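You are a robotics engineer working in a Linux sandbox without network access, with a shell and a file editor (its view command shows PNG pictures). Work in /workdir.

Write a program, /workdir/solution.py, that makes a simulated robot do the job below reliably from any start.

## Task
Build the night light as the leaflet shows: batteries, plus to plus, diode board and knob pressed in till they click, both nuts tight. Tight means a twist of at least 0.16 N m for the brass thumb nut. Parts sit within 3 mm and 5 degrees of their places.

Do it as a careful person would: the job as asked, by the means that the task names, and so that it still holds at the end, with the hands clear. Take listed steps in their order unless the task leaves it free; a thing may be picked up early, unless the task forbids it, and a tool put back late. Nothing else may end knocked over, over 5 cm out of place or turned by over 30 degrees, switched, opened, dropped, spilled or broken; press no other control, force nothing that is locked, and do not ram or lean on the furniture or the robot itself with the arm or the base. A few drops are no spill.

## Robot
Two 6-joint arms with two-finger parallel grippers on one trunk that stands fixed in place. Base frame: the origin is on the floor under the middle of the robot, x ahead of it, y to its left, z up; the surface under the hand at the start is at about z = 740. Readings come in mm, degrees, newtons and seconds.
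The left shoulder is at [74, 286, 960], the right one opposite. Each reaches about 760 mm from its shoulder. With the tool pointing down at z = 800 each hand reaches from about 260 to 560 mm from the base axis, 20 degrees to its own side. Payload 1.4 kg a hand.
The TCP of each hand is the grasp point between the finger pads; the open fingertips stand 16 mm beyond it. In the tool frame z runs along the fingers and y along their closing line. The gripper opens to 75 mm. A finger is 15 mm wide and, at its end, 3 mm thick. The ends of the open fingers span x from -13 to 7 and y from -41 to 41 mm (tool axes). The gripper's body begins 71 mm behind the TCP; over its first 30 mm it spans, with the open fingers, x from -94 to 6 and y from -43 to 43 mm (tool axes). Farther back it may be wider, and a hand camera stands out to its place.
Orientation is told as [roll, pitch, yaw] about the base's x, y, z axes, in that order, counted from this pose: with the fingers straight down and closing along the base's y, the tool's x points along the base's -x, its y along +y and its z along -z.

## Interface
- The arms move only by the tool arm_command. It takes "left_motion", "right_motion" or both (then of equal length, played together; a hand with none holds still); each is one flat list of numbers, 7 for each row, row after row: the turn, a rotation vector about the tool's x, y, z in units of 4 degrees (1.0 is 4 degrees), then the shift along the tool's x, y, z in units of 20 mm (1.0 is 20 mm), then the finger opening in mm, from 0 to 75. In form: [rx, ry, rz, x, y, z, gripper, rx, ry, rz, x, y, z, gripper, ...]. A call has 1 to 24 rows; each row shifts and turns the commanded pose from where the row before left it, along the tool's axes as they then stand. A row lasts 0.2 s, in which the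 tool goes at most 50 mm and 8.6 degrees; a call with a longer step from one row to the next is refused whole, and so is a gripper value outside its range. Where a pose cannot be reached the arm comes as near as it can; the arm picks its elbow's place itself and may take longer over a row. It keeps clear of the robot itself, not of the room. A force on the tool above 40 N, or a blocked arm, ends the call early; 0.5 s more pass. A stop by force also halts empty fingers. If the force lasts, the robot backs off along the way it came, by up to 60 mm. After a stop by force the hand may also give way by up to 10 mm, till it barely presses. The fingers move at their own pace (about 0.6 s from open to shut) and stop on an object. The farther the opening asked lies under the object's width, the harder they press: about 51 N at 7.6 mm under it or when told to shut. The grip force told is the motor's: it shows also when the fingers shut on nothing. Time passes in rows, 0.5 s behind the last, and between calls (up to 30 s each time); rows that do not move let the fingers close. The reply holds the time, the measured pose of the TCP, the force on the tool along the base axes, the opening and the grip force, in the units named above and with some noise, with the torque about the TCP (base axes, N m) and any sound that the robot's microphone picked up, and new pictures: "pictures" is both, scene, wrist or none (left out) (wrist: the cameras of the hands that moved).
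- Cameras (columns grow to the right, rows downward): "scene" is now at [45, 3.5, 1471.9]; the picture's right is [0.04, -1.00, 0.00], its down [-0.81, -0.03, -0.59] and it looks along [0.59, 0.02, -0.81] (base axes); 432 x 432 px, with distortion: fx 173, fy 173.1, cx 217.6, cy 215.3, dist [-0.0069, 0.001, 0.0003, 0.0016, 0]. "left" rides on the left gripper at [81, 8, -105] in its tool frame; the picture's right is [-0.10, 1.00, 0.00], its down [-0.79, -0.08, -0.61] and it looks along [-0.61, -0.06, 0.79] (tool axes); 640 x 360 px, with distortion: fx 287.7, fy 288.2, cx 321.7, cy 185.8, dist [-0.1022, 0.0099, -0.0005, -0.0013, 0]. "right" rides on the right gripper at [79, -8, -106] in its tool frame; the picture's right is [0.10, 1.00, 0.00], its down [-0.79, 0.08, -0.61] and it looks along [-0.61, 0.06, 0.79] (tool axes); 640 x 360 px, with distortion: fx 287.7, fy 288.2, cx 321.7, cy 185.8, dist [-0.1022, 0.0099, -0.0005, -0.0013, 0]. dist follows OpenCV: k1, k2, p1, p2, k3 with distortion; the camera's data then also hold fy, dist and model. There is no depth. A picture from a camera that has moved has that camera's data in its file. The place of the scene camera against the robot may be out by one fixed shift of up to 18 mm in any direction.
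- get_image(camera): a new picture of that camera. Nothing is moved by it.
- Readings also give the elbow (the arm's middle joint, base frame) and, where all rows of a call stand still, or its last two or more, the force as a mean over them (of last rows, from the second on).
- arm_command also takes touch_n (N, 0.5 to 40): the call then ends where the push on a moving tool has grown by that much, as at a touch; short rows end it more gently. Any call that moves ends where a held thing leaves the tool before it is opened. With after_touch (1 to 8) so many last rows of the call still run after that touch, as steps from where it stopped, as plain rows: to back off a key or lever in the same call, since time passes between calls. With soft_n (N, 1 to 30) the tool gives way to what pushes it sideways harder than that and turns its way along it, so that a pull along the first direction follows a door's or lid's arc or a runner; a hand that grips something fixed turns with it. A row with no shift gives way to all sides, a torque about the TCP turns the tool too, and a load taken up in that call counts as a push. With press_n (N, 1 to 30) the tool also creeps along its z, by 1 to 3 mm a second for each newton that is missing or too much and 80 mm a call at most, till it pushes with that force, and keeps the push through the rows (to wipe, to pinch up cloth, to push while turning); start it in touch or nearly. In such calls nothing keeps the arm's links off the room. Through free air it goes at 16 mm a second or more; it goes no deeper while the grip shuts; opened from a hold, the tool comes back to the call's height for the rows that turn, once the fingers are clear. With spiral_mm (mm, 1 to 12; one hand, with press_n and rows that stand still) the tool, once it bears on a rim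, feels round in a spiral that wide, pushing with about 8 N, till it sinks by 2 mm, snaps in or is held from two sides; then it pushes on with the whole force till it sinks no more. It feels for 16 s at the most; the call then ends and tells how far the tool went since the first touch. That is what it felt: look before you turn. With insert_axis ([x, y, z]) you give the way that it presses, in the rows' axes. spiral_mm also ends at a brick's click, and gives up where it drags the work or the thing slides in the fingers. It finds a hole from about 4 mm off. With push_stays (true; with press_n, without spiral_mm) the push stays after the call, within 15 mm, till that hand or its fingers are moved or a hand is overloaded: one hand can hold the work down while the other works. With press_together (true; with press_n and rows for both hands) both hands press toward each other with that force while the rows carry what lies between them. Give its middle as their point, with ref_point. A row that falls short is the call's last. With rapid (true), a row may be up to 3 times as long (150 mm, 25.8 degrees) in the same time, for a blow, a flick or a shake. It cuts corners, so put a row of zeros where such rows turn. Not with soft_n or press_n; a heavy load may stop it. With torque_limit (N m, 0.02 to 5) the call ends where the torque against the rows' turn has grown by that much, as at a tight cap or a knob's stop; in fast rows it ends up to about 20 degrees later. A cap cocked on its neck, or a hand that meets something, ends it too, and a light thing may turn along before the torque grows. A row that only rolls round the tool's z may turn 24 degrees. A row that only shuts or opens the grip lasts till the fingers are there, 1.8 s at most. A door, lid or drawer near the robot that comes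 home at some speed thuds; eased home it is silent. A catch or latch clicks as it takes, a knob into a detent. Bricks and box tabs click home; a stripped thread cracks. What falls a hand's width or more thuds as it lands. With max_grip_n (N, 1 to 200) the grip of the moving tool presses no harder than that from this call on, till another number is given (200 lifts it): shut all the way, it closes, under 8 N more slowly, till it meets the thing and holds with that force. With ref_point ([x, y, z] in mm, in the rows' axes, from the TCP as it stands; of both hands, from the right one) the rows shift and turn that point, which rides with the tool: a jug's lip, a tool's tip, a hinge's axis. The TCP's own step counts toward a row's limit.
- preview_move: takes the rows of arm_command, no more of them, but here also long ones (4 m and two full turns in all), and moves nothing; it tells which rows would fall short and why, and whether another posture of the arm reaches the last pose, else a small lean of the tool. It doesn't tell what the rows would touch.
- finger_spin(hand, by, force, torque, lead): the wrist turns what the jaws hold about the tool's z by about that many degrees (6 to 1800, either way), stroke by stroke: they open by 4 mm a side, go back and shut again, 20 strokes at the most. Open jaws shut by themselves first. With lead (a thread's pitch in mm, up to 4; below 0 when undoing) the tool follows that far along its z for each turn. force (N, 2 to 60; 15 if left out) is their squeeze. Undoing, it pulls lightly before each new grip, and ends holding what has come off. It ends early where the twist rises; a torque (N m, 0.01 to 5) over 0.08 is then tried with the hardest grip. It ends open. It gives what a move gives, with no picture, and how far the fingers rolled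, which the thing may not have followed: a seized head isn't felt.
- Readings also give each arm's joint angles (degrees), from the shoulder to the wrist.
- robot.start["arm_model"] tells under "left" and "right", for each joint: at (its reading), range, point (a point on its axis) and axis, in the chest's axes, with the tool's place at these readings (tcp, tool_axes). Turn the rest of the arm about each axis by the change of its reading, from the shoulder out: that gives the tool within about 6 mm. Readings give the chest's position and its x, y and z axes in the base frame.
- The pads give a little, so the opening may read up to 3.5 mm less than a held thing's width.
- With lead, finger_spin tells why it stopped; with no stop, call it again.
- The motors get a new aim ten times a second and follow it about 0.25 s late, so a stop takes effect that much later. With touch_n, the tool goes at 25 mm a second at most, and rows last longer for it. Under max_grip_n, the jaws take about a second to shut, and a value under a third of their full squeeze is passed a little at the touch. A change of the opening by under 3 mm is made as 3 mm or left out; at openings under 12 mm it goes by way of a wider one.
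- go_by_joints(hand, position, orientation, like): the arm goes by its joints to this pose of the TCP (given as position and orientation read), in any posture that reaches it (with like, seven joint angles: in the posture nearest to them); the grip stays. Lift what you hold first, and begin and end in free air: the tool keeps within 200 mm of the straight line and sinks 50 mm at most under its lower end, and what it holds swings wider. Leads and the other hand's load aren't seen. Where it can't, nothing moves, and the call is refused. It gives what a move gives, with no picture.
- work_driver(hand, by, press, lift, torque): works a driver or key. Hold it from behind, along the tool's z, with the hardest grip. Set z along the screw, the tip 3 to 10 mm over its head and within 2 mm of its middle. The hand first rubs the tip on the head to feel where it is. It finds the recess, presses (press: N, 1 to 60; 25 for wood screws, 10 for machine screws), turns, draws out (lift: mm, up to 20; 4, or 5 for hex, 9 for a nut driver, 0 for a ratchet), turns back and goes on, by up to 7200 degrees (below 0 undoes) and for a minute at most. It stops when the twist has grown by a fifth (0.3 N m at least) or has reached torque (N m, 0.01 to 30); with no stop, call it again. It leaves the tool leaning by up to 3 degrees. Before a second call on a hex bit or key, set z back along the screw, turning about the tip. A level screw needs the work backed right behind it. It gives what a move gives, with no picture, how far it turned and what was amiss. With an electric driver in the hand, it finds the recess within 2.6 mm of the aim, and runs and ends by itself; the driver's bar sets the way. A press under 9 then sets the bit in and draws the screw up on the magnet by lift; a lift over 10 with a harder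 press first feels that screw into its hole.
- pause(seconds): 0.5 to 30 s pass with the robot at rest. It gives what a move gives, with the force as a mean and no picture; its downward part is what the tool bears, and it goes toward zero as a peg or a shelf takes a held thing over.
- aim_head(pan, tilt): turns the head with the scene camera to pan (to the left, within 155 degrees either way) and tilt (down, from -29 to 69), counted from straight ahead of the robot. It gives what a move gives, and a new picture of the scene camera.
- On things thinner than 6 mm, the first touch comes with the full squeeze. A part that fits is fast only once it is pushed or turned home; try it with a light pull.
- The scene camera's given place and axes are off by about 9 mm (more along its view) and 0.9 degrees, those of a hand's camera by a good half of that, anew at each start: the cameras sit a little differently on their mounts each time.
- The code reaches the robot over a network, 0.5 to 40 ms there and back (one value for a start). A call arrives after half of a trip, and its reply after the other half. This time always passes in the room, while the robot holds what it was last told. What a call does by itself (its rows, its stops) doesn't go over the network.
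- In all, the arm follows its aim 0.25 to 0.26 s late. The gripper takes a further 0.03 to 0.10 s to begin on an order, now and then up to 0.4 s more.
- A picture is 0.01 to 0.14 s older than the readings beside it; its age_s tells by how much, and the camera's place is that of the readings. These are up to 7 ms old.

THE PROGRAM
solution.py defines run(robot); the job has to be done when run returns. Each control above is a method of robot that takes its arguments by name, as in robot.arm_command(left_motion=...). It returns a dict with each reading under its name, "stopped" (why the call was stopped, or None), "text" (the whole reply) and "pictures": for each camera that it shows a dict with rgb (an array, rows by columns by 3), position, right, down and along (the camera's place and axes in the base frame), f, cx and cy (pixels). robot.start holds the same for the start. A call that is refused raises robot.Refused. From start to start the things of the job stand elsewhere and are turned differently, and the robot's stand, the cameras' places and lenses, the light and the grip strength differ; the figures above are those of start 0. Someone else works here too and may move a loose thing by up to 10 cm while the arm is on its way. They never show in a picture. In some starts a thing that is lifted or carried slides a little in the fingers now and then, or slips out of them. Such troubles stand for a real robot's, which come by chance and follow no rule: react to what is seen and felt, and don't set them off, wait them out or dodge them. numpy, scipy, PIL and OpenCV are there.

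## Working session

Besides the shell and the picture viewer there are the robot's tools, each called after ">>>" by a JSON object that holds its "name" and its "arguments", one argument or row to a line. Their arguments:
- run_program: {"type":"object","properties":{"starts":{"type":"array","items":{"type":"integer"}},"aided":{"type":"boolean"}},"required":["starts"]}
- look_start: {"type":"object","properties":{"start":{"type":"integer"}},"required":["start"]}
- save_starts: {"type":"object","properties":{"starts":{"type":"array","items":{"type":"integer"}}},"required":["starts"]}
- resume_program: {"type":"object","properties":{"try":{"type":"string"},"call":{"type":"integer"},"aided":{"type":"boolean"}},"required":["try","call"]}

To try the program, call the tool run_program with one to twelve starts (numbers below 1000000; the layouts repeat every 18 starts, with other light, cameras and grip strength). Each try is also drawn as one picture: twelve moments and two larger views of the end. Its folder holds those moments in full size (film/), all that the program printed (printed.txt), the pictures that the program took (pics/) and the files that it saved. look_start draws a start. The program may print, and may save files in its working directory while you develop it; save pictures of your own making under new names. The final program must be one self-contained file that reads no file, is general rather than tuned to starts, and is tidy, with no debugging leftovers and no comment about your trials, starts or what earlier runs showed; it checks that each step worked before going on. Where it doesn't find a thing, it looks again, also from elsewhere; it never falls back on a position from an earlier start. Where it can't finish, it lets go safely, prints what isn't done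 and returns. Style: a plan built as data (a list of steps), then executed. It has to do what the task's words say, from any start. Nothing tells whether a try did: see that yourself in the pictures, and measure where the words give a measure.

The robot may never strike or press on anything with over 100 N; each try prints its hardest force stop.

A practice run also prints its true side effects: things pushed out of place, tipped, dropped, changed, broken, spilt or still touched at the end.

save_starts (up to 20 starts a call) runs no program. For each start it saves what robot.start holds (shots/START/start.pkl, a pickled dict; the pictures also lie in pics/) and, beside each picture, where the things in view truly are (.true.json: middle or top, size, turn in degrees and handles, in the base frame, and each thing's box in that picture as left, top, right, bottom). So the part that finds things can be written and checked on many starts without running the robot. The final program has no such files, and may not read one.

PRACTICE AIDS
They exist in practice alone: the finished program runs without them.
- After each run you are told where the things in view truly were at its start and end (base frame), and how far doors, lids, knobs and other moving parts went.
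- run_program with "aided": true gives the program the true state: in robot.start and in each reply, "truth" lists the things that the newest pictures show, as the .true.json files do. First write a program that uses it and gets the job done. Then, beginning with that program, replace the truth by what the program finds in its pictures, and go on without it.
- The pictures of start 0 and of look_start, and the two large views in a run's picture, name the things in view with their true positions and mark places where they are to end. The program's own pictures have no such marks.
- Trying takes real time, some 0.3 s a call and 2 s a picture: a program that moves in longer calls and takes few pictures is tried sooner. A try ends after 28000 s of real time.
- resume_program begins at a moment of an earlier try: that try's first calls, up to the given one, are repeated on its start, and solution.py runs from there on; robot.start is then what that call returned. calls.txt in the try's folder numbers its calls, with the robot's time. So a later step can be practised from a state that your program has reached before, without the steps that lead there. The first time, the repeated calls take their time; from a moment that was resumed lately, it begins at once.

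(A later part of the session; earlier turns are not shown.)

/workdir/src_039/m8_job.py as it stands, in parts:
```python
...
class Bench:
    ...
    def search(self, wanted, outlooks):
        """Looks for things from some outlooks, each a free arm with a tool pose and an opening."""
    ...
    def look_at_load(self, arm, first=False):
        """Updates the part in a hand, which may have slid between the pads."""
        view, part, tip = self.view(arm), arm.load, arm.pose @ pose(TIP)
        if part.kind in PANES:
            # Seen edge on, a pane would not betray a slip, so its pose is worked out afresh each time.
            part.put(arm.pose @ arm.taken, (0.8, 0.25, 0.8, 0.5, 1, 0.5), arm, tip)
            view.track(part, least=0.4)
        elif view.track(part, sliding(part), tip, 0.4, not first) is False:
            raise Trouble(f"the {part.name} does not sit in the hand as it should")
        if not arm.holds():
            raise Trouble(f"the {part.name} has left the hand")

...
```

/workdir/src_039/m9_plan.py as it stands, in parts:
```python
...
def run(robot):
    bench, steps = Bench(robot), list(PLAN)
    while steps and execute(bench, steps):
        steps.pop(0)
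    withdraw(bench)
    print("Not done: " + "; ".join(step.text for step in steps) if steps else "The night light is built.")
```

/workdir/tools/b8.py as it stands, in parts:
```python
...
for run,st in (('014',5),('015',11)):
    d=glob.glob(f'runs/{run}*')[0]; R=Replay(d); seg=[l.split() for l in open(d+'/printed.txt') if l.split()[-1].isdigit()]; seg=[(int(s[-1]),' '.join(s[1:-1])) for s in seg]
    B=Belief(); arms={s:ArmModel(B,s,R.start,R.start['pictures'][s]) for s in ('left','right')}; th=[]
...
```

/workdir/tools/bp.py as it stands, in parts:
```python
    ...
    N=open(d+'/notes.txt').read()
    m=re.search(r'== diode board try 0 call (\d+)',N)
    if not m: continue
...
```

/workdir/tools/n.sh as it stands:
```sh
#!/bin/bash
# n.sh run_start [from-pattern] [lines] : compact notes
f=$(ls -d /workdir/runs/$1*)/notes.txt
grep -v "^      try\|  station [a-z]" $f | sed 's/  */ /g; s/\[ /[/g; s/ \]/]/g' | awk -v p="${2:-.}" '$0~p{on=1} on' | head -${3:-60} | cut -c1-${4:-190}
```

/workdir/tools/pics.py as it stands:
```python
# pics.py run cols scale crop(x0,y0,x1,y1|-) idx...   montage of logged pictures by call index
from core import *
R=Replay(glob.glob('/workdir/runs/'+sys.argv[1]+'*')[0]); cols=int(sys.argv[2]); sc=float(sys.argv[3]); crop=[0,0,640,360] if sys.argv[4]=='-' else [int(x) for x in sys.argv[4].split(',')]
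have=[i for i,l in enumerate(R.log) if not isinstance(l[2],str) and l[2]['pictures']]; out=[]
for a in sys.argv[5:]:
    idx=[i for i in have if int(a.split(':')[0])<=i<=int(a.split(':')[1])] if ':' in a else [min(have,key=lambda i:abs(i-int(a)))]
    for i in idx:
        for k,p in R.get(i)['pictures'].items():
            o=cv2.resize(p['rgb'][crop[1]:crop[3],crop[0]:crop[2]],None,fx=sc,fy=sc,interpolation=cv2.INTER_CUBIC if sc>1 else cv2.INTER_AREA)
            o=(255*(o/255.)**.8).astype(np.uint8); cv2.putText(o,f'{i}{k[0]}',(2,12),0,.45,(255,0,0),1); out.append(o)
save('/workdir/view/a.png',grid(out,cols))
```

View /workdir/view/a.png

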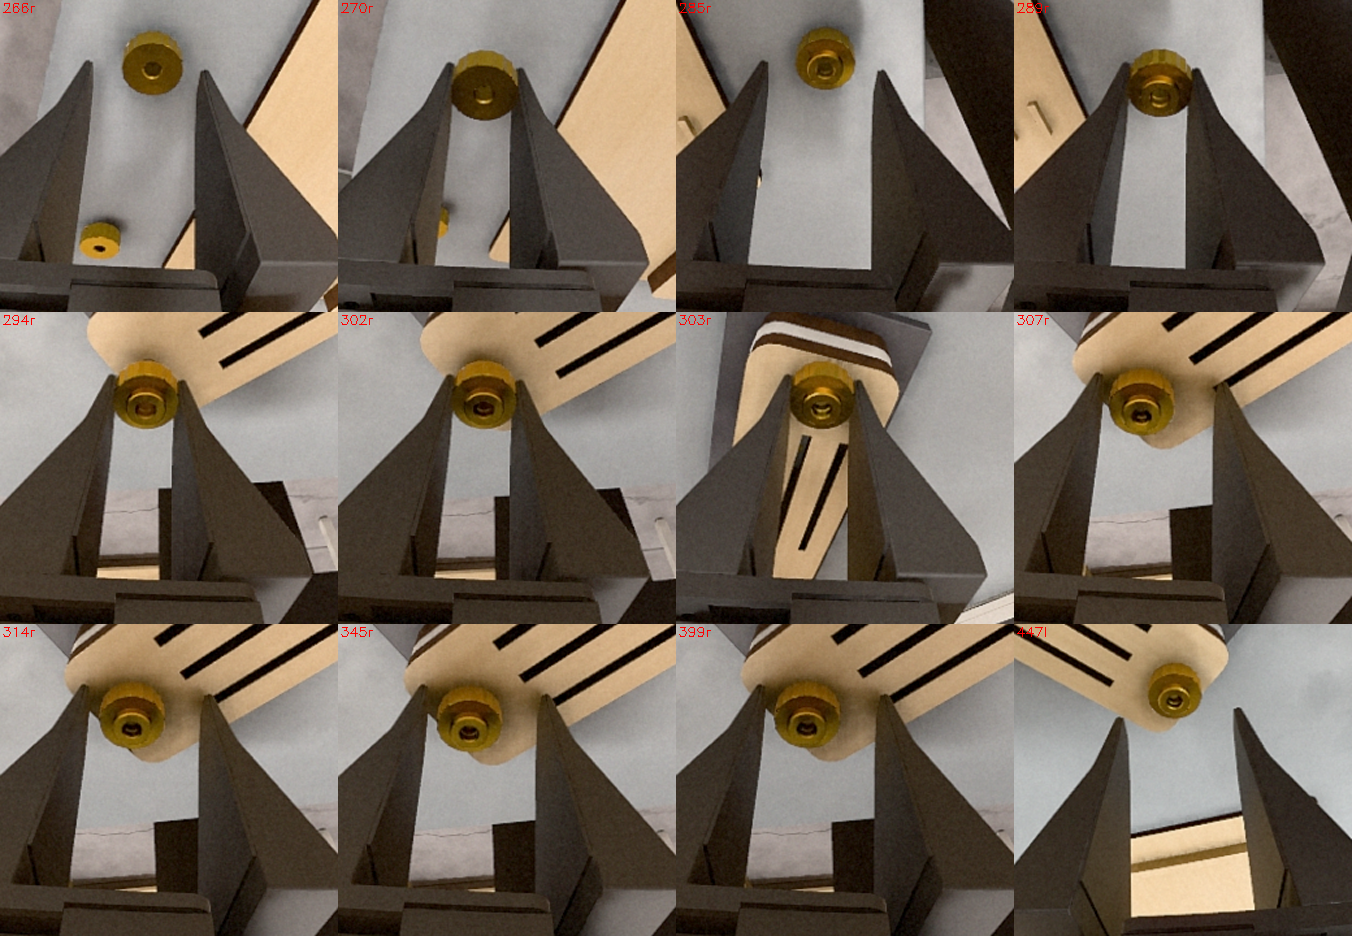

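```bash
cd /workdir && grep -n "^==\|TROUBLE" runs/041_start236/notes.txt | cut -c1-200 && tools/n.sh 041_start236 "== second battery, plus to plus try 0" 70 190 | grep -v " try \[" ; cat tools/lg.py
```

```text
1:== first battery, plus to plus try 0 call 0 t 0
145:== second battery, plus to plus try 0 call 111 t 219
174:TROUBLE call 142: the left arm has stopped short: stopped in row 7 (left hand): the held thing left the tool; the commanded pose is now the measured one
175:== second battery, plus to plus try 1 call 142 t 279
339:TROUBLE call 226: the battery is nowhere to be seen
340:== second battery, plus to plus try 2 call 226 t 474
== second battery, plus to plus try 0 call 111 t 219
 station 207 [348. 50. 743. 0. 0. -60.] 71.9 78.6
 battery: right cost 11.1 final False gap 8.0 tool [14.5 0. 12.8 0. 0. 0.] goal [322. -50. 747. 0. 0. 120.]
 [115r] battery True 0.97/73/2.1 slip 0 
 [116r] battery True 0.89/67/2.1 slip 0 
 steer 1 miss 1.12 [0. 0. 0. -0.25 -0.01 0.]
 grasp err [1.18 -1.34 1.09 0.39 0.51 0.02]
 [121r] battery True 0.88/42/2.1 slip 0 
 in hand [-0.11 -0.05 -1.04 -0.1 -0.45 0.11] 13.1 [0.0, -0.3, -2.5]
 [123r] battery True 0.88/42/1.7 slip 0 
 [128r] battery True 0.92/69/1.6 slip 0 
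 battery: left cost 3.3 final True gap 8.0 tool [-11.65 -0. 13.75 15.69 -0. 179.32] goal [390.46 0.98 768.43 0. -0. 120.18]
 [134l] battery True 0.93/69/1.6 slip 0 
 [135l] battery True 0.89/65/1.7 slip 0 
 steer 0 miss 1.84 [0. 0. 0. -0.38 0.18 0.]
 grasp err [-1.42 0.14 -0.67 -0.08 -0.26 0.09]
 [140l] battery True 0.90/44/2.1 slip 0 
 in hand [1.28 -0.08 0.86 0.1 1.21 0.42] 13.0 [0.3, 0.1, -1.4]
TROUBLE call 142: the left arm has stopped short: stopped in row 7 (left hand): the held thing left the tool; the commanded pose is now the measured one
== second battery, plus to plus try 1 call 142 t 279
 found battery False [392.08 4.35 819.62 0.11 -0.32 120.98] [0. 0.]
 [154l] hand ['1.00/4.0', '1.00/4.0', '1.00/4.0', '1.00/4.0', '1.00/4.0']
 [156l] hand ['0.95/2.5', '0.95/2.5', '0.95/2.4', '0.94/2.5', '0.96/2.2']
 [173r] hand ['1.00/2.6', '1.00/2.6', '1.00/2.7', '1.00/2.6', '1.00/2.6']
 [175r] hand ['0.67/1.3', '0.68/1.3', '0.67/1.3', '0.69/1.3', '0.68/1.3']
 found battery False [392.04 4.4 819.65 0.13 -0.33 120.99] [0. 0.]
 [192l] hand ['0.99/3.8', '0.99/3.8', '0.69/3.4', '0.99/3.8', '0.93/3.6']
 [194l] hand ['0.96/2.7', '0.96/2.7', '0.95/2.6', '0.95/2.7', '0.95/2.4']
 [211r] hand ['0.87/2.2', '0.85/2.2', '0.82/2.0', '0.87/2.2', '0.84/1.9']
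 [213r] hand ['0.63/1.5', '0.63/1.5', '0.63/1.4', '0.63/1.5', '0.63/1.4']
 found battery False [392.03 4.43 819.68 0.14 -0.34 120.99] [0. 0.]
TROUBLE call 226: the battery is nowhere to be seen
== second battery, plus to plus try 2 call 226 t 474
 [230l] hand ['0.99/2.9', '0.99/2.9', '1.00/2.8', '1.00/2.8', '1.00/2.8']
 [232l] hand ['0.96/2.5', '0.95/2.6', '0.97/2.4', '0.96/2.5', '0.97/2.3']
 [249r] hand ['0.97/2.3', '0.97/2.3', '0.97/2.2', '0.97/2.2', '0.97/2.2']
 [251r] hand ['0.66/1.3', '0.66/1.3', '0.66/1.3', '0.66/1.3', '0.66/1.3']
 found base True [348.31 48.9 743.01 -0. -0. 120.15] [2421. 324.]
 found pane board True [354.71 -244.66 739.98 -0.02 -0.02 -89.76] [1504. 150.]
 found frame board True [326.4 399.27 739.99 0.02 -0.01 91.64] [1048. 253.]
 found top plate True [326.47 399.23 755.98 0.07 -0.02 -88.38] [2289. 29.]
 found walnut frame True [213.21 493.42 749.4 -11.67 -9.92 96.55] [1335. 173.]
 found white frame True [433.87 442.39 753.3 2.03 -3.75 108.45] [1899. 42.]
 found orange pane True [374.72 -178.88 745.82 0.21 -0.33 -89.87] [294. 33.]
 found green pane True [450.14 -306.54 746.16 -0.1 0.18 -89.84] [607. 48.]
 found blue pane True [449.53 -178.48 746.15 -0.2 0.04 -90.02] [450. 111.]
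 found diode board True [219.95 -297.62 741.77 0.44 -6.25 -6.74] [612. 5.]
 found battery False [392.04 4.43 819.69 0.16 -0.34 120.98] [0. 0.]
 found nut True [516.22 -278.29 739.72 -0.98 -0.73 0.1] [358. 3.]
 found nut True [333.18 -281.02 745.91 -0.09 -0.01 0.04] [413. 64.]
 found knob True [222.69 -151.64 744.18 -0.06 -28.41 -0.37] [355. 10.]
 found frame board True [326.48 399.44 739.99 0.02 -0.01 91.69] [1017. 63.]
 [268l] hand ['1.00/3.8', '1.00/3.8', '0.99/3.7', '1.00/3.8', '1.00/3.7']
 [270l] hand ['0.95/1.6', '0.95/1.7', '0.95/1.6', '0.95/1.7', '0.95/1.5']
 [287r] hand ['0.85/2.8', '0.85/2.8', '0.84/2.6', '0.85/2.7', '0.84/2.7']
 [289r] hand ['0.65/1.1', '0.65/1.1', '0.65/1.1', '0.65/1.1', '0.65/1.0']
 found battery False [392.03 4.45 819.7 0.17 -0.35 120.97] [0. 0.]
 found battery False [392.03 4.45 819.7 0.17 -0.35 120.97] [0. 0.]
 [314l] hand ['1.00/4.0', '1.00/4.1', '1.00/4.0', '1.00/4.0', '1.00/4.0']
 [316l] hand ['0.96/1.8', '0.95/1.8', '0.96/1.8', '0.95/1.8', '0.96/1.7']
 [333r] hand ['1.00/2.9', '1.00/2.9', '0.99/2.9', '1.00/2.9', '1.00/2.9']
 [335r] hand ['0.62/1.0', '0.62/1.0', '0.62/1.0', '0.62/1.0', '0.63/1.0']
 found battery False [392.02 4.46 819.7 0.18 -0.36 120.97] [0. 0.]
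 [352l] hand ['0.99/2.7', '0.99/2.8', '0.99/2.7', '0.99/2.7', '0.99/2.7']
 [354l] hand ['0.96/2.1', '0.96/2.1', '0.96/2.1', '0.96/2.1', '0.96/1.9']
 [371r] hand ['0.85/2.7', '0.85/2.8', '0.84/2.6', '0.84/2.7', '0.84/2.6']
 [373r] hand ['0.65/1.3', '0.65/1.3', '0.65/1.3', '0.65/1.3', '0.65/1.3']
 found battery False [392.02 4.48 819.71 0.19 -0.36 120.98] [164.35 151.]
cpu 376.56742937
# lg.py run a b : calls with joint readings
from core import *
d=glob.glob('/workdir/runs/'+sys.argv[1]+'*')[0]; L=pickle.load(open(d+'/log.pkl','rb'))
for i in range(int(sys.argv[2]),int(sys.argv[3])+1):
    n,kw,r=L[i]
    if isinstance(r,str): print(i,n,'REFUSED',r[:200]); continue
    side=kw.get('hand') or kw.get('camera') or ('left' if 'left_motion' in kw else 'right')
    if n=='get_image': print(i,n); continue
    q=joints_for(1 if side=='left' else -1,read_pose(r,side))
    print(i,side[0],n[:3],len(kw.get(side+'_motion',[]))//7,'t%.0f'%r['time_s'],q,np.array(r[side+'_position']).round(1),r[side+'_ft_force'],r[side+'_opening'],[l[:260] for l in r['text'].split('\n') if not l.startswith(('left','right','time','chest','head'))] or '')
```

```bash
cd /workdir/tools && python3 lg.py 041_start236 139 150 | cut -c1-260; python3 pics.py 041_start236 2 1 - 140:153
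```

```text
139 l arm 2 t275 [53.45 51.85 78.8  38.36 87.13 -8.98] [330.2 -67.  764.7] [-0.9, 0.4, 0.3] 13.0 
140 l arm 5 t277 [53.05 49.49 77.34 42.38 87.14 -9.09] [332.5 -64.5 788.3] [0.3, 0.1, -1.4] 13.0 
141 l go_ 0 t278 [52.99 49.53 77.2  42.59 87.15 -9.14] [332.8 -64.1 788.6] [-0.5, 0.0, -2.2] 13.0 
142 l arm 10 t279 [ 42.35  46.16  71.85  50.86  85.43 -18.29] [400.6  -9.8 836.4] [0.0, -0.2, -0.6] 0.0 ['stopped in row 7 (left hand): the held thing left the tool; the commanded pose is now the measured one']
143 l arm 2 t280 [ 42.35  46.29  71.72  51.    85.31 -18.59] [400.4  -9.8 835.9] [0.5, -0.2, 0.2] 7.9 
144 l arm 9 t283 [ 42.13  43.89  64.66  60.45  85.36 -18.81] [401.2  -7.7 884.8] [-0.1, 0.1, -1.4] 7.9 ['heard: thud']
145 l go_ 0 t284 [ 42.13  44.03  64.28  60.79  85.39 -18.82] [401.4  -7.7 885.4] [-0.7, 0.1, -1.4] 7.9 
146 l arm 10 t286 [ 44.01  43.37  60.36  76.07  88.09 -74.89] [404.2  18.8 910.4] [1.3, 0.4, -1.4] 7.9 
147 l go_ 0 t287 [ 44.    43.34  60.31  76.16  88.09 -75.41] [404.5  18.8 910.8] [-0.3, 0.7, -2.2] 7.9 
148 l arm 9 t289 [ 42.31  47.55  52.67  79.27  88.61 -27.49] [388.7  22.8 912.7] [-1.9, 1.5, -1.2] 7.9 
149 l go_ 0 t290 [ 42.23  47.53  52.7   79.24  88.61 -26.97] [388.7  23.1 912.7] [-2.3, 2.5, -0.8] 7.9 
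150 l arm 9 t292 [39.79 47.2  54.44 78.24 88.23 20.5 ] [373.5  12.2 908.9] [3.9, -4.2, 0.4] 7.9 
```

View /workdir/view/a.png

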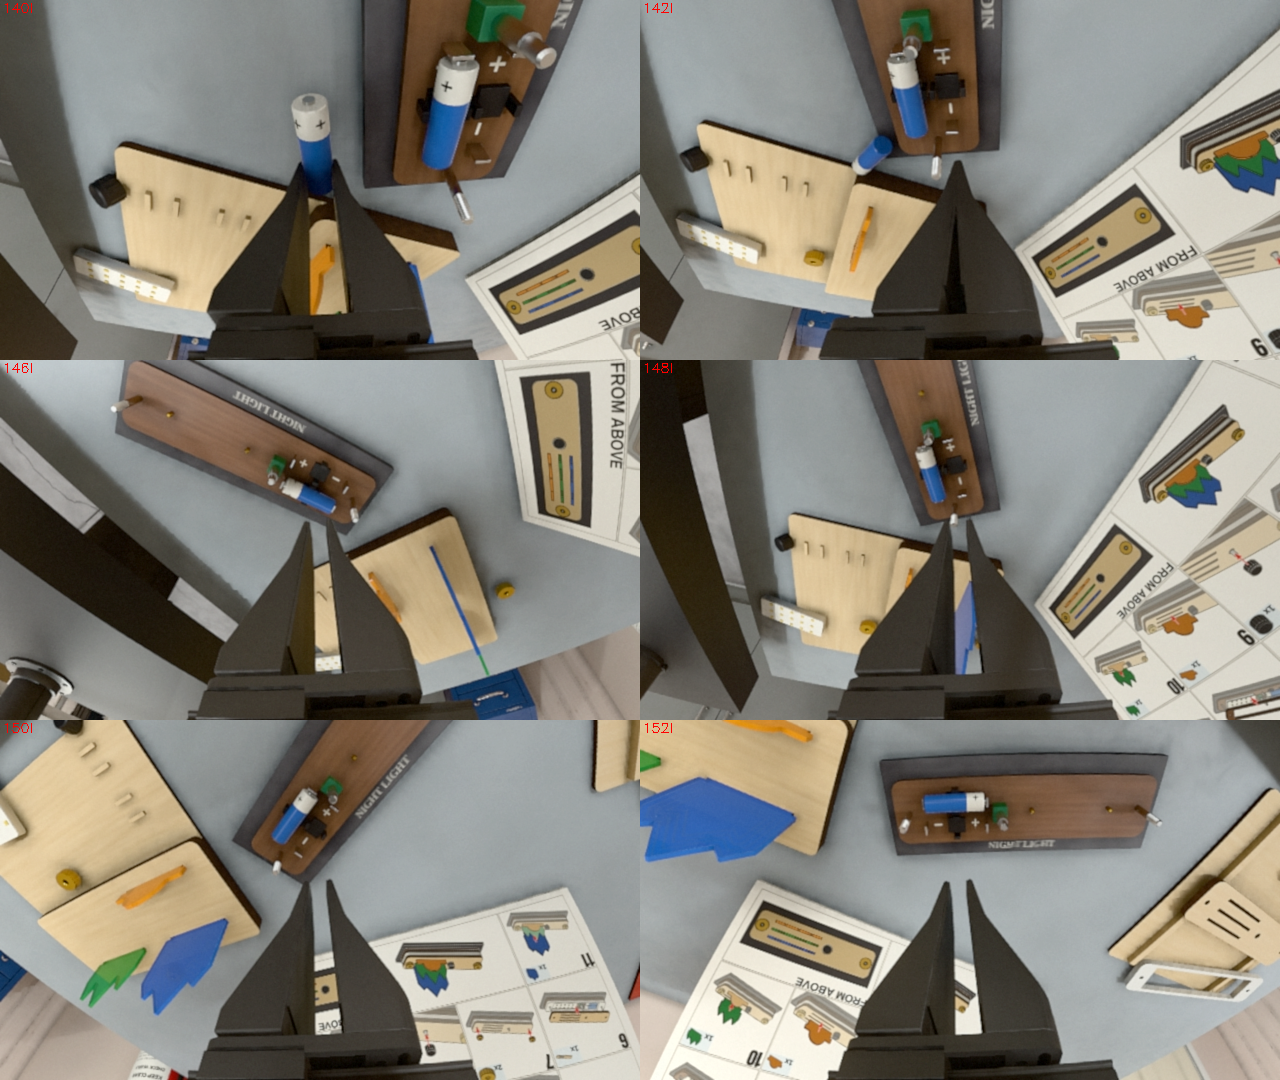

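```bash
cd /workdir/tools && cat > so.py <<'E'
# so.py runs.. : slip-outs in the logs
from core import *
import re
tot=0
for pat in sys.argv[1:]:
  for d in sorted(glob.glob('/workdir/runs/'+pat+'*')):
    try: N=open(d+'/notes.txt').read().split('\n'); pr=open(d+'/printed.txt').read()
    except Exception: continue
    tot+=1
    for i,l in enumerate(N):
        if l.startswith('TROUBLE') and ('left the tool' in l or 'left the hand' in l):
            step=[x for x in N[:i] if x.startswith('==')][-1]; call=int(re.search(r'call (\d+)',l).group(1))
            mv=[x for x in N[:i] if ' cost ' in x and 'final' in x][-1].split()
            nxt=[x for x in N[i:] if x.startswith('  found')][:1]
            print(d[-12:].replace('/',''),step[3:22],mv[0][:8],'call',call,'built' if 'is built' in pr else 'FAIL',(nxt or [''])[0][8:90])
print(tot)
E
python3 so.py 034 035 037 038 039 041; sed -n 1,400p ../src/m6_planner.py
```

```text
034_start19 diode board try 0 c base: call 130 FAIL base True [ 364.01  110.19  743.01   -0.     -0.02 -155.48] [1291.  128.]
034_start19 diode board try 1 c base: call 151 FAIL base True [ 362.77  111.17  743.      0.01   -0.01 -155.4 ] [1403.   93.]
034_start19 top plate try 0 cal top call 276 FAIL top plate True [462.49 420.72 756.02   0.48  -0.32 -86.55] [1532.    4.]
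034_start19 second nut try 1 ca nut: call 438 FAIL nut True [429.69  -8.   801.15   2.25  -0.77  -0.11] [132.  20.]
034_start19 second nut try 5 ca nut: call 638 FAIL base True [278.06 247.9  742.98   0.13  -0.18 -39.82] [3174.  214.]
034_start29 first nut try 1 cal nut: call 273 FAIL nut True [ 345.94 -403.02  739.99   -0.03   -0.01   -0.01] [297.   0.]
034_start38 diode board try 0 c diode call 198 built diode board True [ 247.78 -296.17  745.89    0.18   -0.05  172.22] [581.   0.]
034_start40 first battery, plus base: call 47 built base True [410.6  143.83 743.01   0.02  -0.   155.09] [1537.  101.]
034_start43 second nut try 1 ca nut: call 780 FAIL nut True [497.14 265.48 789.16   0.35  -0.17   0.02] [289.   9.]
034_start43 second nut try 2 ca nut: call 803 FAIL base True [ 442.56  175.8   743.      0.04   -0.06 -112.25] [3814.  256.]
034_start43 second nut try 3 ca nut: call 1061 FAIL nut True [453.55 287.12 788.49   0.    -0.02   0.  ] [296.   4.]
034_start48 diode board try 0 c diode call 144 built diode board True [ 306.74 -336.96  745.11    4.38    4.7  -111.3 ] [588.   0.]
035_start59 diode board try 0 c diode call 135 built diode board True [359.03  49.92 746.57  12.9   10.81  98.87] [532.   5.]
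037_start79 first battery, plus base: call 51 built base True [ 401.81  140.5   743.01   -0.04   -0.02 -163.83] [1532.   96.]
037_start81 diode board try 0 c diode call 132 built diode board True [ 349.7  -408.65  745.99   -0.05    0.08  -25.03] [599.   0.]
037_start81 top plate try 0 cal top call 271 built top plate True [477.08 333.28 756.08   0.63  -0.17 -88.86] [1508.   10.]
037_start87 white frame try 0 c white call 245 built white frame True [580.45 449.93 749.38  13.43  14.01  93.84] [1106.    7.]
037_start87 top plate try 0 cal top call 435 built top plate True [498.43 225.57 751.25   6.05  -2.5   41.2 ] [1380.    3.]
038_start105 first battery, plus base: call 45 built base True [413.     5.22 743.03   0.01  -0.03  95.64] [1637.  104.]
038_start106 first battery, plus base: call 50 built base True [433.04  45.89 743.03  -0.01   0.01 -10.09] [1731.   57.]
038_start143 top plate try 0 cal top call 253 built top plate True [415.16 341.84 755.91   0.5   -0.57 -96.95] [1495.    4.]
038_start94 first battery, plus base: call 49 built base True [382.51 119.71 743.01   0.     0.01 136.46] [1520.   70.]
038_start94 first nut try 1 cal nut: call 427 built nut True [408.46 -18.35 740.02  -0.04  -0.03   0.15] [285.  11.]
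038_start96 first battery, plus base: call 47 built base True [410.66  20.13 743.02   0.01  -0.02 117.08] [1686.   92.]
039_start221 top plate try 0 cal top call 217 built top plate True [405.9  478.25 756.17  -0.53  -0.2   77.25] [1337.   10.]
039_start223 first battery, plus base: call 48 FAIL base True [468.15 153.89 743.02   0.01   0.01 131.36] [1662.   58.]
039_start223 white frame try 0 c white call 521 FAIL white frame True [416.87 331.73 745.65   7.32   1.74   3.49] [1023.    7.]
041_start230 second battery, plu battery: call 142 built battery True [ 389.47  110.42  746.97   -0.1    -0.   -179.  ] [216.  34.]
041_start231 second battery, plu battery: call 103 built battery True [ 351.32 -208.08  752.9    -0.06   -0.06  -90.17] [272.  29.]
041_start233 first nut try 0 cal nut: call 272 FAIL nut True [ 233.64 -271.47  739.87   -0.05   -0.04   -0.  ] [288.   8.]
041_start236 second battery, plu battery: call 142 FAIL battery False [392.08   4.35 819.62   0.11  -0.32 120.98] [0. 0.]
041_start238 diode board try 0 c diode call 220 built diode board True [ 369.2  -315.03  746.21    0.42   -0.45  -82.16] [607.   0.]
72


# ---------------------------------------------------------------- planning

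TIP = np.array([1.5, 0.0, 16.3])
RELAY_COST = 7.0
# How far the pane board is drawn when a pane stands beyond the reach of an upright hand.
DRAW = np.array([-43.0, 0.0, 0.0])
# Elbow angles under which the arm seats nothing, and under which its small steps become jerky.
STEADY_ELBOW, SURE_ELBOW = 33.0, 56.0
# How far each finger may stand off a part on the way in, and what a narrow gap costs.
GAPS = np.array([(8, 0), (5, 1), (3.2, 3)])


def wall_kind(front, corners):
    """The space in which the leaflet may stand: behind a front line, except round the corners of things."""
    steps = [(corners[abs(corners[:, 1] - y) < 130, 0].max(initial=front), (y - 50, y + 50)) for y in range(-700, 701, 100)]
    return Kind("leaflet", [], [box((x + back, 1100), ys, (0, top)) for x, ys in steps for back, top in ((25, 60), (60, 400))])


def hand_spheres(opening):
    """Centres and radii of spheres that cover the hand, in the tool's frame."""
    spheres = []
    for z, back, thick in ((14.8, -3, 3), (9, -8, 4.2), (1, -15, 5.5), (-10, -25, 7.5), (-22, -36, 11), (-36, -50, 17)):
        radius = thick / 2
        for x in np.linspace(7 - radius, back + radius * 0.4, int((7 - back) / (thick + 1)) + 2):
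            spheres += [(x, way * (opening / 2 + radius), z, radius) for way in (1, -1)]
    wide = max(50, opening / 2 + 28) - 17
    spheres += [(x, y, -66, 19) for x in (-82, -58, -34, -10) for y in np.linspace(-wide, wide, 5)]
    spheres += [(x, y, z, 8) for x in (-90, -1) for y in np.linspace(-42, 42, 7) for z in (-58, -76)]
    spheres += [(-44, 0, z, 32) for z in (-100, -130)] + [(-44, 0, -180, 52), (80, 0, -107, 28), (30, 0, -118, 14)]
    return np.array(spheres)


def load_spheres(solids, in_tool, pitch=12):
    """Spheres that cover the boxes of a held part, in the tool's frame."""
    spheres = []
    for low, high in solids:
        radius = min(high - low) / 2
        ticks = [np.linspace(a + radius, b - radius, int((b - a - 2 * radius) / pitch + 0.99) + 1) for a, b in zip(low, high)]
        spheres += [(*moved(in_tool, p), radius) for p in itertools.product(*ticks)]
    return np.array(spheres)


def clearance(tools, spheres, things, table=True):
    """For each tool pose, the least gap between the spheres and the things or the table."""
    tools = np.reshape(tools, (-1, 4, 4))
    centres = spheres[:, :3] @ tools[:, :3, :3].transpose(0, 2, 1) + tools[:, None, :3, 3]
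    gaps = centres[..., 2] - TABLE_Z if table else np.full(centres.shape[:2], 99.0)
    for thing in things:
        if thing.known:
            local = moved(inverse(thing.pose), centres)
            solids = thing.kind.solids
            near = np.maximum(thing.kind.low - local, local - thing.kind.high).max(-1) < spheres[:, 3] + 30
            outside = np.maximum(solids[:, 0] - local[near][:, None], local[near][:, None] - solids[:, 1])
            gap = np.linalg.norm(np.maximum(outside, 0), axis=-1) + np.minimum(outside.max(-1), 0)
            gaps[near] = np.minimum(gaps[near], gap.min(-1, initial=99))
    return np.minimum((gaps - spheres[:, 3]).min(1), 30)


def between(start, goal, step=1.0):
    """Joint angles from one posture to another, about 30 mm or 7 degrees times step apart."""
    count = int((abs(goal - start) / (3.5, 4, 5, 6, 7, 7.5)).max() / step) + 1
    return np.linspace(start, goal, count + 1)[1:]


def raised(sign, joints, height, back=0):
    """A posture with the tool so much higher and farther back; it is drawn back more and tipped outward if need be."""
    tool = chain(sign, joints)[0]
    outward = unit((tool[:3, 3] - shoulder(sign)) * (1, 1, 0))
    for effort in range(12):
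        T = shifted(tool, (0, 0, height) - outward * (back + 8 * effort))
        T[:3, :3] = pose(turn=np.cross(outward, (0, 0, 2.5 * effort)))[:3, :3] @ T[:3, :3]
        q = joints_for(sign, T)
        if joint_room(q) > 4:
            return q
    return joints


def lifts(sign, joints):
    """Postures over a posture, each with about its distance: raised, drawn back, or swung up about the shoulder."""
    ways = ((30, 0), (70, 0), (120, 0), (180, 0), (120, 70), (160, 130))
    swung = [(9 * angle, joints - angle * SHOULDER) for angle in (7, 13, 20)]
    return ([(0, joints)] + [(sum(way), raised(sign, joints, *way)) for way in ways]
            + [(height, q) for height, q in swung if q[1] > JOINT_LOW[1]])


def route(arm, goal, things):
    """A path of true joint angles to the goal that keeps the hand and its load clear."""
    spheres = hand_spheres(max(arm.opening, arm.grip))
    if arm.load:
        spheres = np.r_[spheres, load_spheres(arm.load.kind.solids, arm.load.local)]
        things = [thing for thing in things if arm.load not in (thing, thing.holder)]
    start = arm.joints
    ends = arm.chain(np.array([start, goal]))[0]
    end_gaps = clearance(ends, spheres, things)

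    def spare(a, b):
        """By how much a leg exceeds the gap wanted, which grows with the distance from both ends."""
        path = between(a, b, 0.5)
        tools = arm.chain(path)[0]
        wanted = np.minimum(end_gaps - 2 + 0.2 * np.linalg.norm(tools[:, None, :3, 3] - ends[:, :3, 3], axis=2), 25).min(1)
        gaps, stand = clearance(tools, spheres, things), stand_gap(arm.sign, path - arm.bias(arm.motors), 8)
        return min((gaps - wanted).min(), 7 * (gaps - np.minimum(wanted, 0)).min(), 5 * stand.min())
    ups, downs = ([(height, q, spare(end, q)) for height, q in lifts(arm.sign, end)] for end in (start, goal))
    best, corners = -15, None
    for (_, a, leaving), (_, b, arriving) in sorted(itertools.product(ups, downs), key=lambda pair: pair[0][0] + pair[1][0]):
        if best < min(leaving, arriving, 0) and (least := min(leaving, arriving, spare(a, b))) > best:
            best, corners = least, [start, a, b, goal]
    if not corners:
        raise Trouble(f"there is no free way for the {arm.side} arm")
    legs = [(a, b) for a, b in itertools.pairwise(corners) if abs(a - b).max() > 0.01] or [(start, goal)]
    return np.concatenate([between(a, b, 0.8 if arm.load else 1.0) for a, b in legs])


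class Grasp:
    """A pose of the tool in a part's frame, with the part's width between the pads.

    The part is drawn out upward, or along the fingers if slanted. Only exact grasps serve to seat it.
    """

    def __init__(self, tip, yaw, tilt, width, cost=0.0, lean=0.0, exact=True, slanted=False):
        lifted = np.add(tip, (0, 0, 5.4 * abs(np.sin(tilt * RAD))))
        self.square = at(*lifted, yaw) @ DOWN @ ry(tilt) @ pose(-TIP)
        self.tool = at(*lifted, yaw) @ rx(lean) @ DOWN @ ry(tilt) @ pose(-TIP)
        self.away = -self.tool[:3, 2] if slanted else UP
        self.width, self.exact, self.lean = width, exact, lean
        self.cost = cost + abs(tilt) / 12 + (tilt / 30) ** 2 + abs(lean) / 2

    def bearing(self, point):
        """The angle from the fingers' direction at which the hand's camera sees a point of the part."""
        x, _, z = moved(inverse(self.tool), point) - (80, 0, -105)
        return np.arctan2(-x, z) / RAD


@functools.cache
def grasps_for(kind, fine=False):
    """The ways in which a kind of part may be taken; for round parts in tight corners there are finer steps."""
    sides, tilts = (0, 180), (0, -10, 10, -20, 20, -30, 30, -40, 40)
    if kind in STAGES:
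        return [Grasp((x, 0, SLATE_TOP + 1), yaw, tilt, 58, abs(x) / 10) for x in (0, -15, 15) for yaw in sides for tilt in tilts]
    if kind in LAYERS:
        grasps = [Grasp((x, 0, 2), yaw, tilt, 58, abs(x) / 40)
                  for x in (0, -40, 40, -55, 55, -70, 70, -85, 85, -100, 100) for yaw in sides for tilt in tilts]
        for grasp in grasps:
            bearing = min((grasp.bearing((x, 0, LAYER)) for x in (-POST_X, POST_X)), key=lambda angle: abs(angle - 28))
            grasp.exact = 9 < bearing < 51 and abs(grasp.tool[0, 3]) < 95
            grasp.cost += 2.5 * (bearing > 35)
            if kind is TOP:
                # The plate hides the base, but for the end that the camera sees beyond it.
                grasp.cost += 0.4 * max(11 - min(grasp.bearing((x, 0, -45)) for x in (-125, 125)), 0)
        grasps += [Grasp((x, 0, 2), yaw, tilt, 58, 2 + abs(x) / 20, lean, exact=False)
                   for x in (0, -50, 50) for yaw in sides for tilt in tilts[:5] for lean in (-9, 9)]
        if kind is not TOP:
            grasps += [Grasp((x, y, 2), yaw, tilt, 25, 4 + abs(y) / 10, exact=False, slanted=True)
                       for x in (-104.5, 104.5) for y in (0, -12, 12) for yaw in (-90, 90) for tilt in tilts + (-50, 50)]
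        return grasps
    if kind is DIODE:
        return [Grasp((x, 0, 2.5), yaw, tilt, 42, abs(x) / 10, exact=abs(x) < 20)
                for x in (0, -12, 12, -35, 35) for yaw in sides for tilt in tilts]
    if kind is BATTERY:
        return ([Grasp((x, 0, -3.5), yaw, tilt, 14, abs(x) / 20 + (abs(x) == 15), exact=abs(x) < 18)
                 for x in (0, -13, 13, -15, 15, -20, 20) for yaw in sides for tilt in tilts]
                + [Grasp((0, 0, -4), yaw, tilt, 50, 1, exact=False) for yaw in (-90, 90) for tilt in tilts])
    if kind in (NUT, KNOB):
        width, steepest = (23.5, 0) if kind is NUT else (20, 20)
        ways = (range(0, 360, 6), range(-42, 43, 3), (0, -9, 9, -18, 18)) if fine else (range(0, 360, 15), tilts, (0,))
        return [Grasp((0, 0, 2.5 + abs(lean) / 4), yaw, tilt, width, 0, lean, abs(tilt) <= steepest and not lean, abs(tilt) > 15)
                for yaw, tilt, lean in itertools.product(*ways)]
    grasps = [Grasp((x, 0, 0.72 * kind.high[2] - 3), yaw, tilt, 4, abs(x) / 10) for x in (0, -8, 8) for yaw in sides for tilt in tilts]
    for grasp in grasps:
        grasp.cost += 0.5 * max(10 - min(grasp.bearing((x, 0, 18)) for x in (-46, 46)), 0)
    return grasps + [Grasp((0, 0, kind.high[2] - 15), yaw, tilt, 4, lean=lean, exact=False)
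                     for yaw in sides for tilt in tilts[:5] for lean in (-5, 5, -9, 9, -13, 13, -18, 18)]


def approach(grasps, distance, placing=False):
    """For each grasp, the tool's pose in the part's frame at a distance along its way in."""
    tools = np.array([grasp.square if placing else grasp.tool for grasp in grasps])
    return shifted(tools, distance * np.array([grasp.away for grasp in grasps]))


def reach_costs(arm, poses, grasps, placing, lift=28, seating=False):
    """For each pose of a part and each grasp, the cost of being near the arm's limits; infinite beyond them."""
    low, high = (np.reshape(poses, (-1, 1, 4, 4)) @ approach(grasps, distance, placing) for distance in (0, lift))
    room = np.minimum(arm.room(low, 50, STEADY_ELBOW) if seating else arm.room(low, 20 if placing else 10), arm.room(high))
    stretch = (0.35 if seating else 0.15) * np.maximum(SURE_ELBOW - arm.joints_for(low)[..., 2], 0)
    return np.where(room > 3, 0.3 * np.maximum(14 - room, 0) + stretch, np.inf)


def nut_tool(place, yaws, height=0.0):
    """Tool poses that hold a nut at a height over its place, for places and yaws of any leading shape."""
    return place @ hinge((0, 0, height + 4.5), 2, np.asarray(yaws, float)) @ DOWN @ pose(-TIP)


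def sweeps(arm, places, things=()):
    """For each place of a nut, the yaw from which the arm can turn it on, and by how many degrees."""
    yaws = np.arange(0, 360, 10)
    tools = nut_tool(places[:, None], yaws)
    free = arm.room(tools, 25, STEADY_ELBOW - 3) > 8
    if things:
        free &= clearance(tools, hand_spheres(44), things).reshape(free.shape) > 3
    run, runs = np.zeros(len(places)), []
    for column in np.tile(free, 2).T:
        run = (run + 1) * column
        runs.append(run)
    return np.argmax(runs, 0) * 10.0, np.clip(np.max(runs, 0) - 1, 0, 22) * 10


def finger_room(part_pose, grasps, placing, gap, things, distances):
    """For each grasp, how far the hand stays from things at some distances along its way in, with a gap at each pad."""
    tools = part_pose @ np.stack([approach(grasps, distance, placing) for distance in distances], 1)
    openings, spare = np.minimum([grasp.width + 2 * gap for grasp in grasps], 75), np.zeros(len(grasps))
    for opening in set(openings):
        spare[openings == opening] = clearance(tools[openings == opening], hand_spheres(opening), things).reshape(-1, len(distances)).min(1)
    return spare


def crowding(part_pose, grasps, placing, gap, things):
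    """For each grasp, the cost of the open hand being near things on its way in; infinite if it hits them."""
    spare = finger_room(part_pose, grasps, placing, gap, things, (2.5, 14, 28))
    return np.where(spare < -3, np.inf, np.maximum(3 - spare, 0) + 6 * np.maximum(0.5 - spare, 0))


class Move:
    """One carry: who takes a part how, how wide the fingers open for it, and where it goes."""

    def __init__(self, arm, grasp, gap, goal, cost, final=True):
        self.arm, self.grasp, self.gap, self.goal, self.cost, self.final = arm, grasp, gap, goal, cost, final

    def likeness(self, grasp):
        """A cost for taking the part in much the same way again."""
        return 4.0 * np.exp(-(to_twist(inverse(self.grasp.tool) @ grasp.tool) ** 2).sum() / 25 ** 2)


class Planner:
    """Finds the carry that takes a part to one of its goals, or to a spot from which it can get there."""

    def __init__(self, arms, part, things, failures=()):
        self.arms, self.part = arms, part
        self.others = [thing for thing in things if thing is not part]
        self.around, self.failures = things if part.kind in STAGES else self.others, failures
        self.rate(grasps_for(part.kind))
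        if part.kind.spins == 2 and self.taking.min() > 6:
            self.rate(grasps_for(part.kind, fine=True))
            self.rate(grasps_for(part.kind) + [self.grasps[g] for g in self.taking.min(0).argsort()[:40]])

    def rate(self, grasps):
        """Works out the costs by arm and grasp of taking the part, and how wide the fingers open for each grasp."""
        part, self.grasps = self.part, grasps
        self.own, self.gaps = np.array([grasp.cost for grasp in grasps]), np.zeros(len(grasps))
        self.taking = np.array([reach_costs(arm, part.pose, grasps, False)[0] for arm in self.arms]) + self.own
        usable = np.flatnonzero(np.isfinite(self.taking).any(0))
        for chunk in np.array_split(usable, len(usable) // 500 + 1) if len(usable) else []:
            some = [grasps[g] for g in chunk]
            costs = [crowding(part.pose, some, False, gap, self.around) + extra for gap, extra in GAPS]
            shutting = np.clip(0.8 - finger_room(part.pose, some, False, 1, self.around, (0,)), 0, 1.5)
            self.taking[:, chunk] += np.min(costs, 0) + 6 * shutting
            self.gaps[chunk] = GAPS[np.argmin(costs, 0), 0]
        for failure in self.failures:
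            self.taking[self.arms.index(failure.arm), usable] += [failure.likeness(grasps[g]) for g in usable]

    def reach(self, poses, lift=28, exact=False):
        """Costs by arm, pose and grasp of holding the part there."""
        usable = np.flatnonzero([grasp.exact or not exact for grasp in self.grasps])
        costs = np.full((len(self.arms), len(poses), len(self.grasps)), np.inf)
        for arm, table in zip(self.arms, costs):
            table[:, usable] = reach_costs(arm, poses, [self.grasps[g] for g in usable], True, lift, exact)
        return costs

    def estimate(self, goals, lift=28):
        """For each goal, roughly the cost of getting the part there, be it in one carry or in two."""
        costs = self.reach(goals, lift, True) + self.turning(goals)
        later = min(self.taking.min(), 30)
        if self.part.kind in PANES:
            later = np.array([reach_costs(arm, shifted(self.part.pose, DRAW), self.grasps, False)[0] for arm in self.arms])
        return (costs + np.minimum(self.taking, self.own + RELAY_COST + later)[:, None]).min((0, 2))

    def turning(self, goals):
        """Costs by arm and goal of the strokes that a nut needs there."""
        if self.part.kind is not NUT:
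            return 0
        spans = np.array([sweeps(arm, goals)[1] for arm in self.arms])[..., None]
        return np.where(spans >= 90, 1200 / np.maximum(spans, 1) - 5, np.inf)

    def placing(self, goals, lift):
        """Costs by arm, goal and grasp, with the clearance at the goals."""
        costs = self.reach(goals, lift, True) + self.turning(goals)
        for n, goal in enumerate(goals):
            usable = np.flatnonzero(np.isfinite(costs[:, n]).any(0))
            if len(usable):
                costs[:, n, usable] += crowding(goal, [self.grasps[g] for g in usable], True, 2, self.others)
        return costs

    def move(self, costs, goals, final):
        a, n, g = np.unravel_index(costs.argmin(), costs.shape)
        return Move(self.arms[a], self.grasps[g], self.gaps[g], goals[n], costs[a, n, g], final)

    def plan(self, goals, lift, spots):
        """Spots is called for the poses in which the part could be laid down on the way."""
        placing = self.placing(goals, lift)
        best = self.move(self.taking[:, None] + placing, goals, True)
        if self.part.kind in PANES:
            if not np.isfinite(best.cost):
                best = self.move(self.taking[:, None], shifted(self.part.pose, DRAW)[None], False)
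        elif best.cost > RELAY_COST:
            spots = spots()
            reach = self.reach(spots)
            first = self.taking[:, None] + reach
            second = np.minimum((reach + self.own + placing.min(1)[:, None]).min((0, 2)), 60)
            rest = second + np.linalg.norm(spots[:, :3, 3] - (self.part.position + goals[0][:3, 3]) / 2, axis=1) / 200 + RELAY_COST
            for n in (first.min((0, 2)) + rest).argsort()[:200]:
                if not first[:, n].min() + rest[n] < best.cost:
                    break
                costs, cheapest = np.full_like(first[:, :1], np.inf), first[:, n].min(0).argsort()[:8]
                costs[:, 0, cheapest] = first[:, n, cheapest] + crowding(spots[n], [self.grasps[g] for g in cheapest], True, 5, self.others)
                best = min(best, self.move(costs + rest[n], spots[n:n + 1], False), key=lambda move: move.cost)
        if not np.isfinite(best.cost):
            raise Trouble(f"no arm can take the {self.part.name} to its place")
        return best
```

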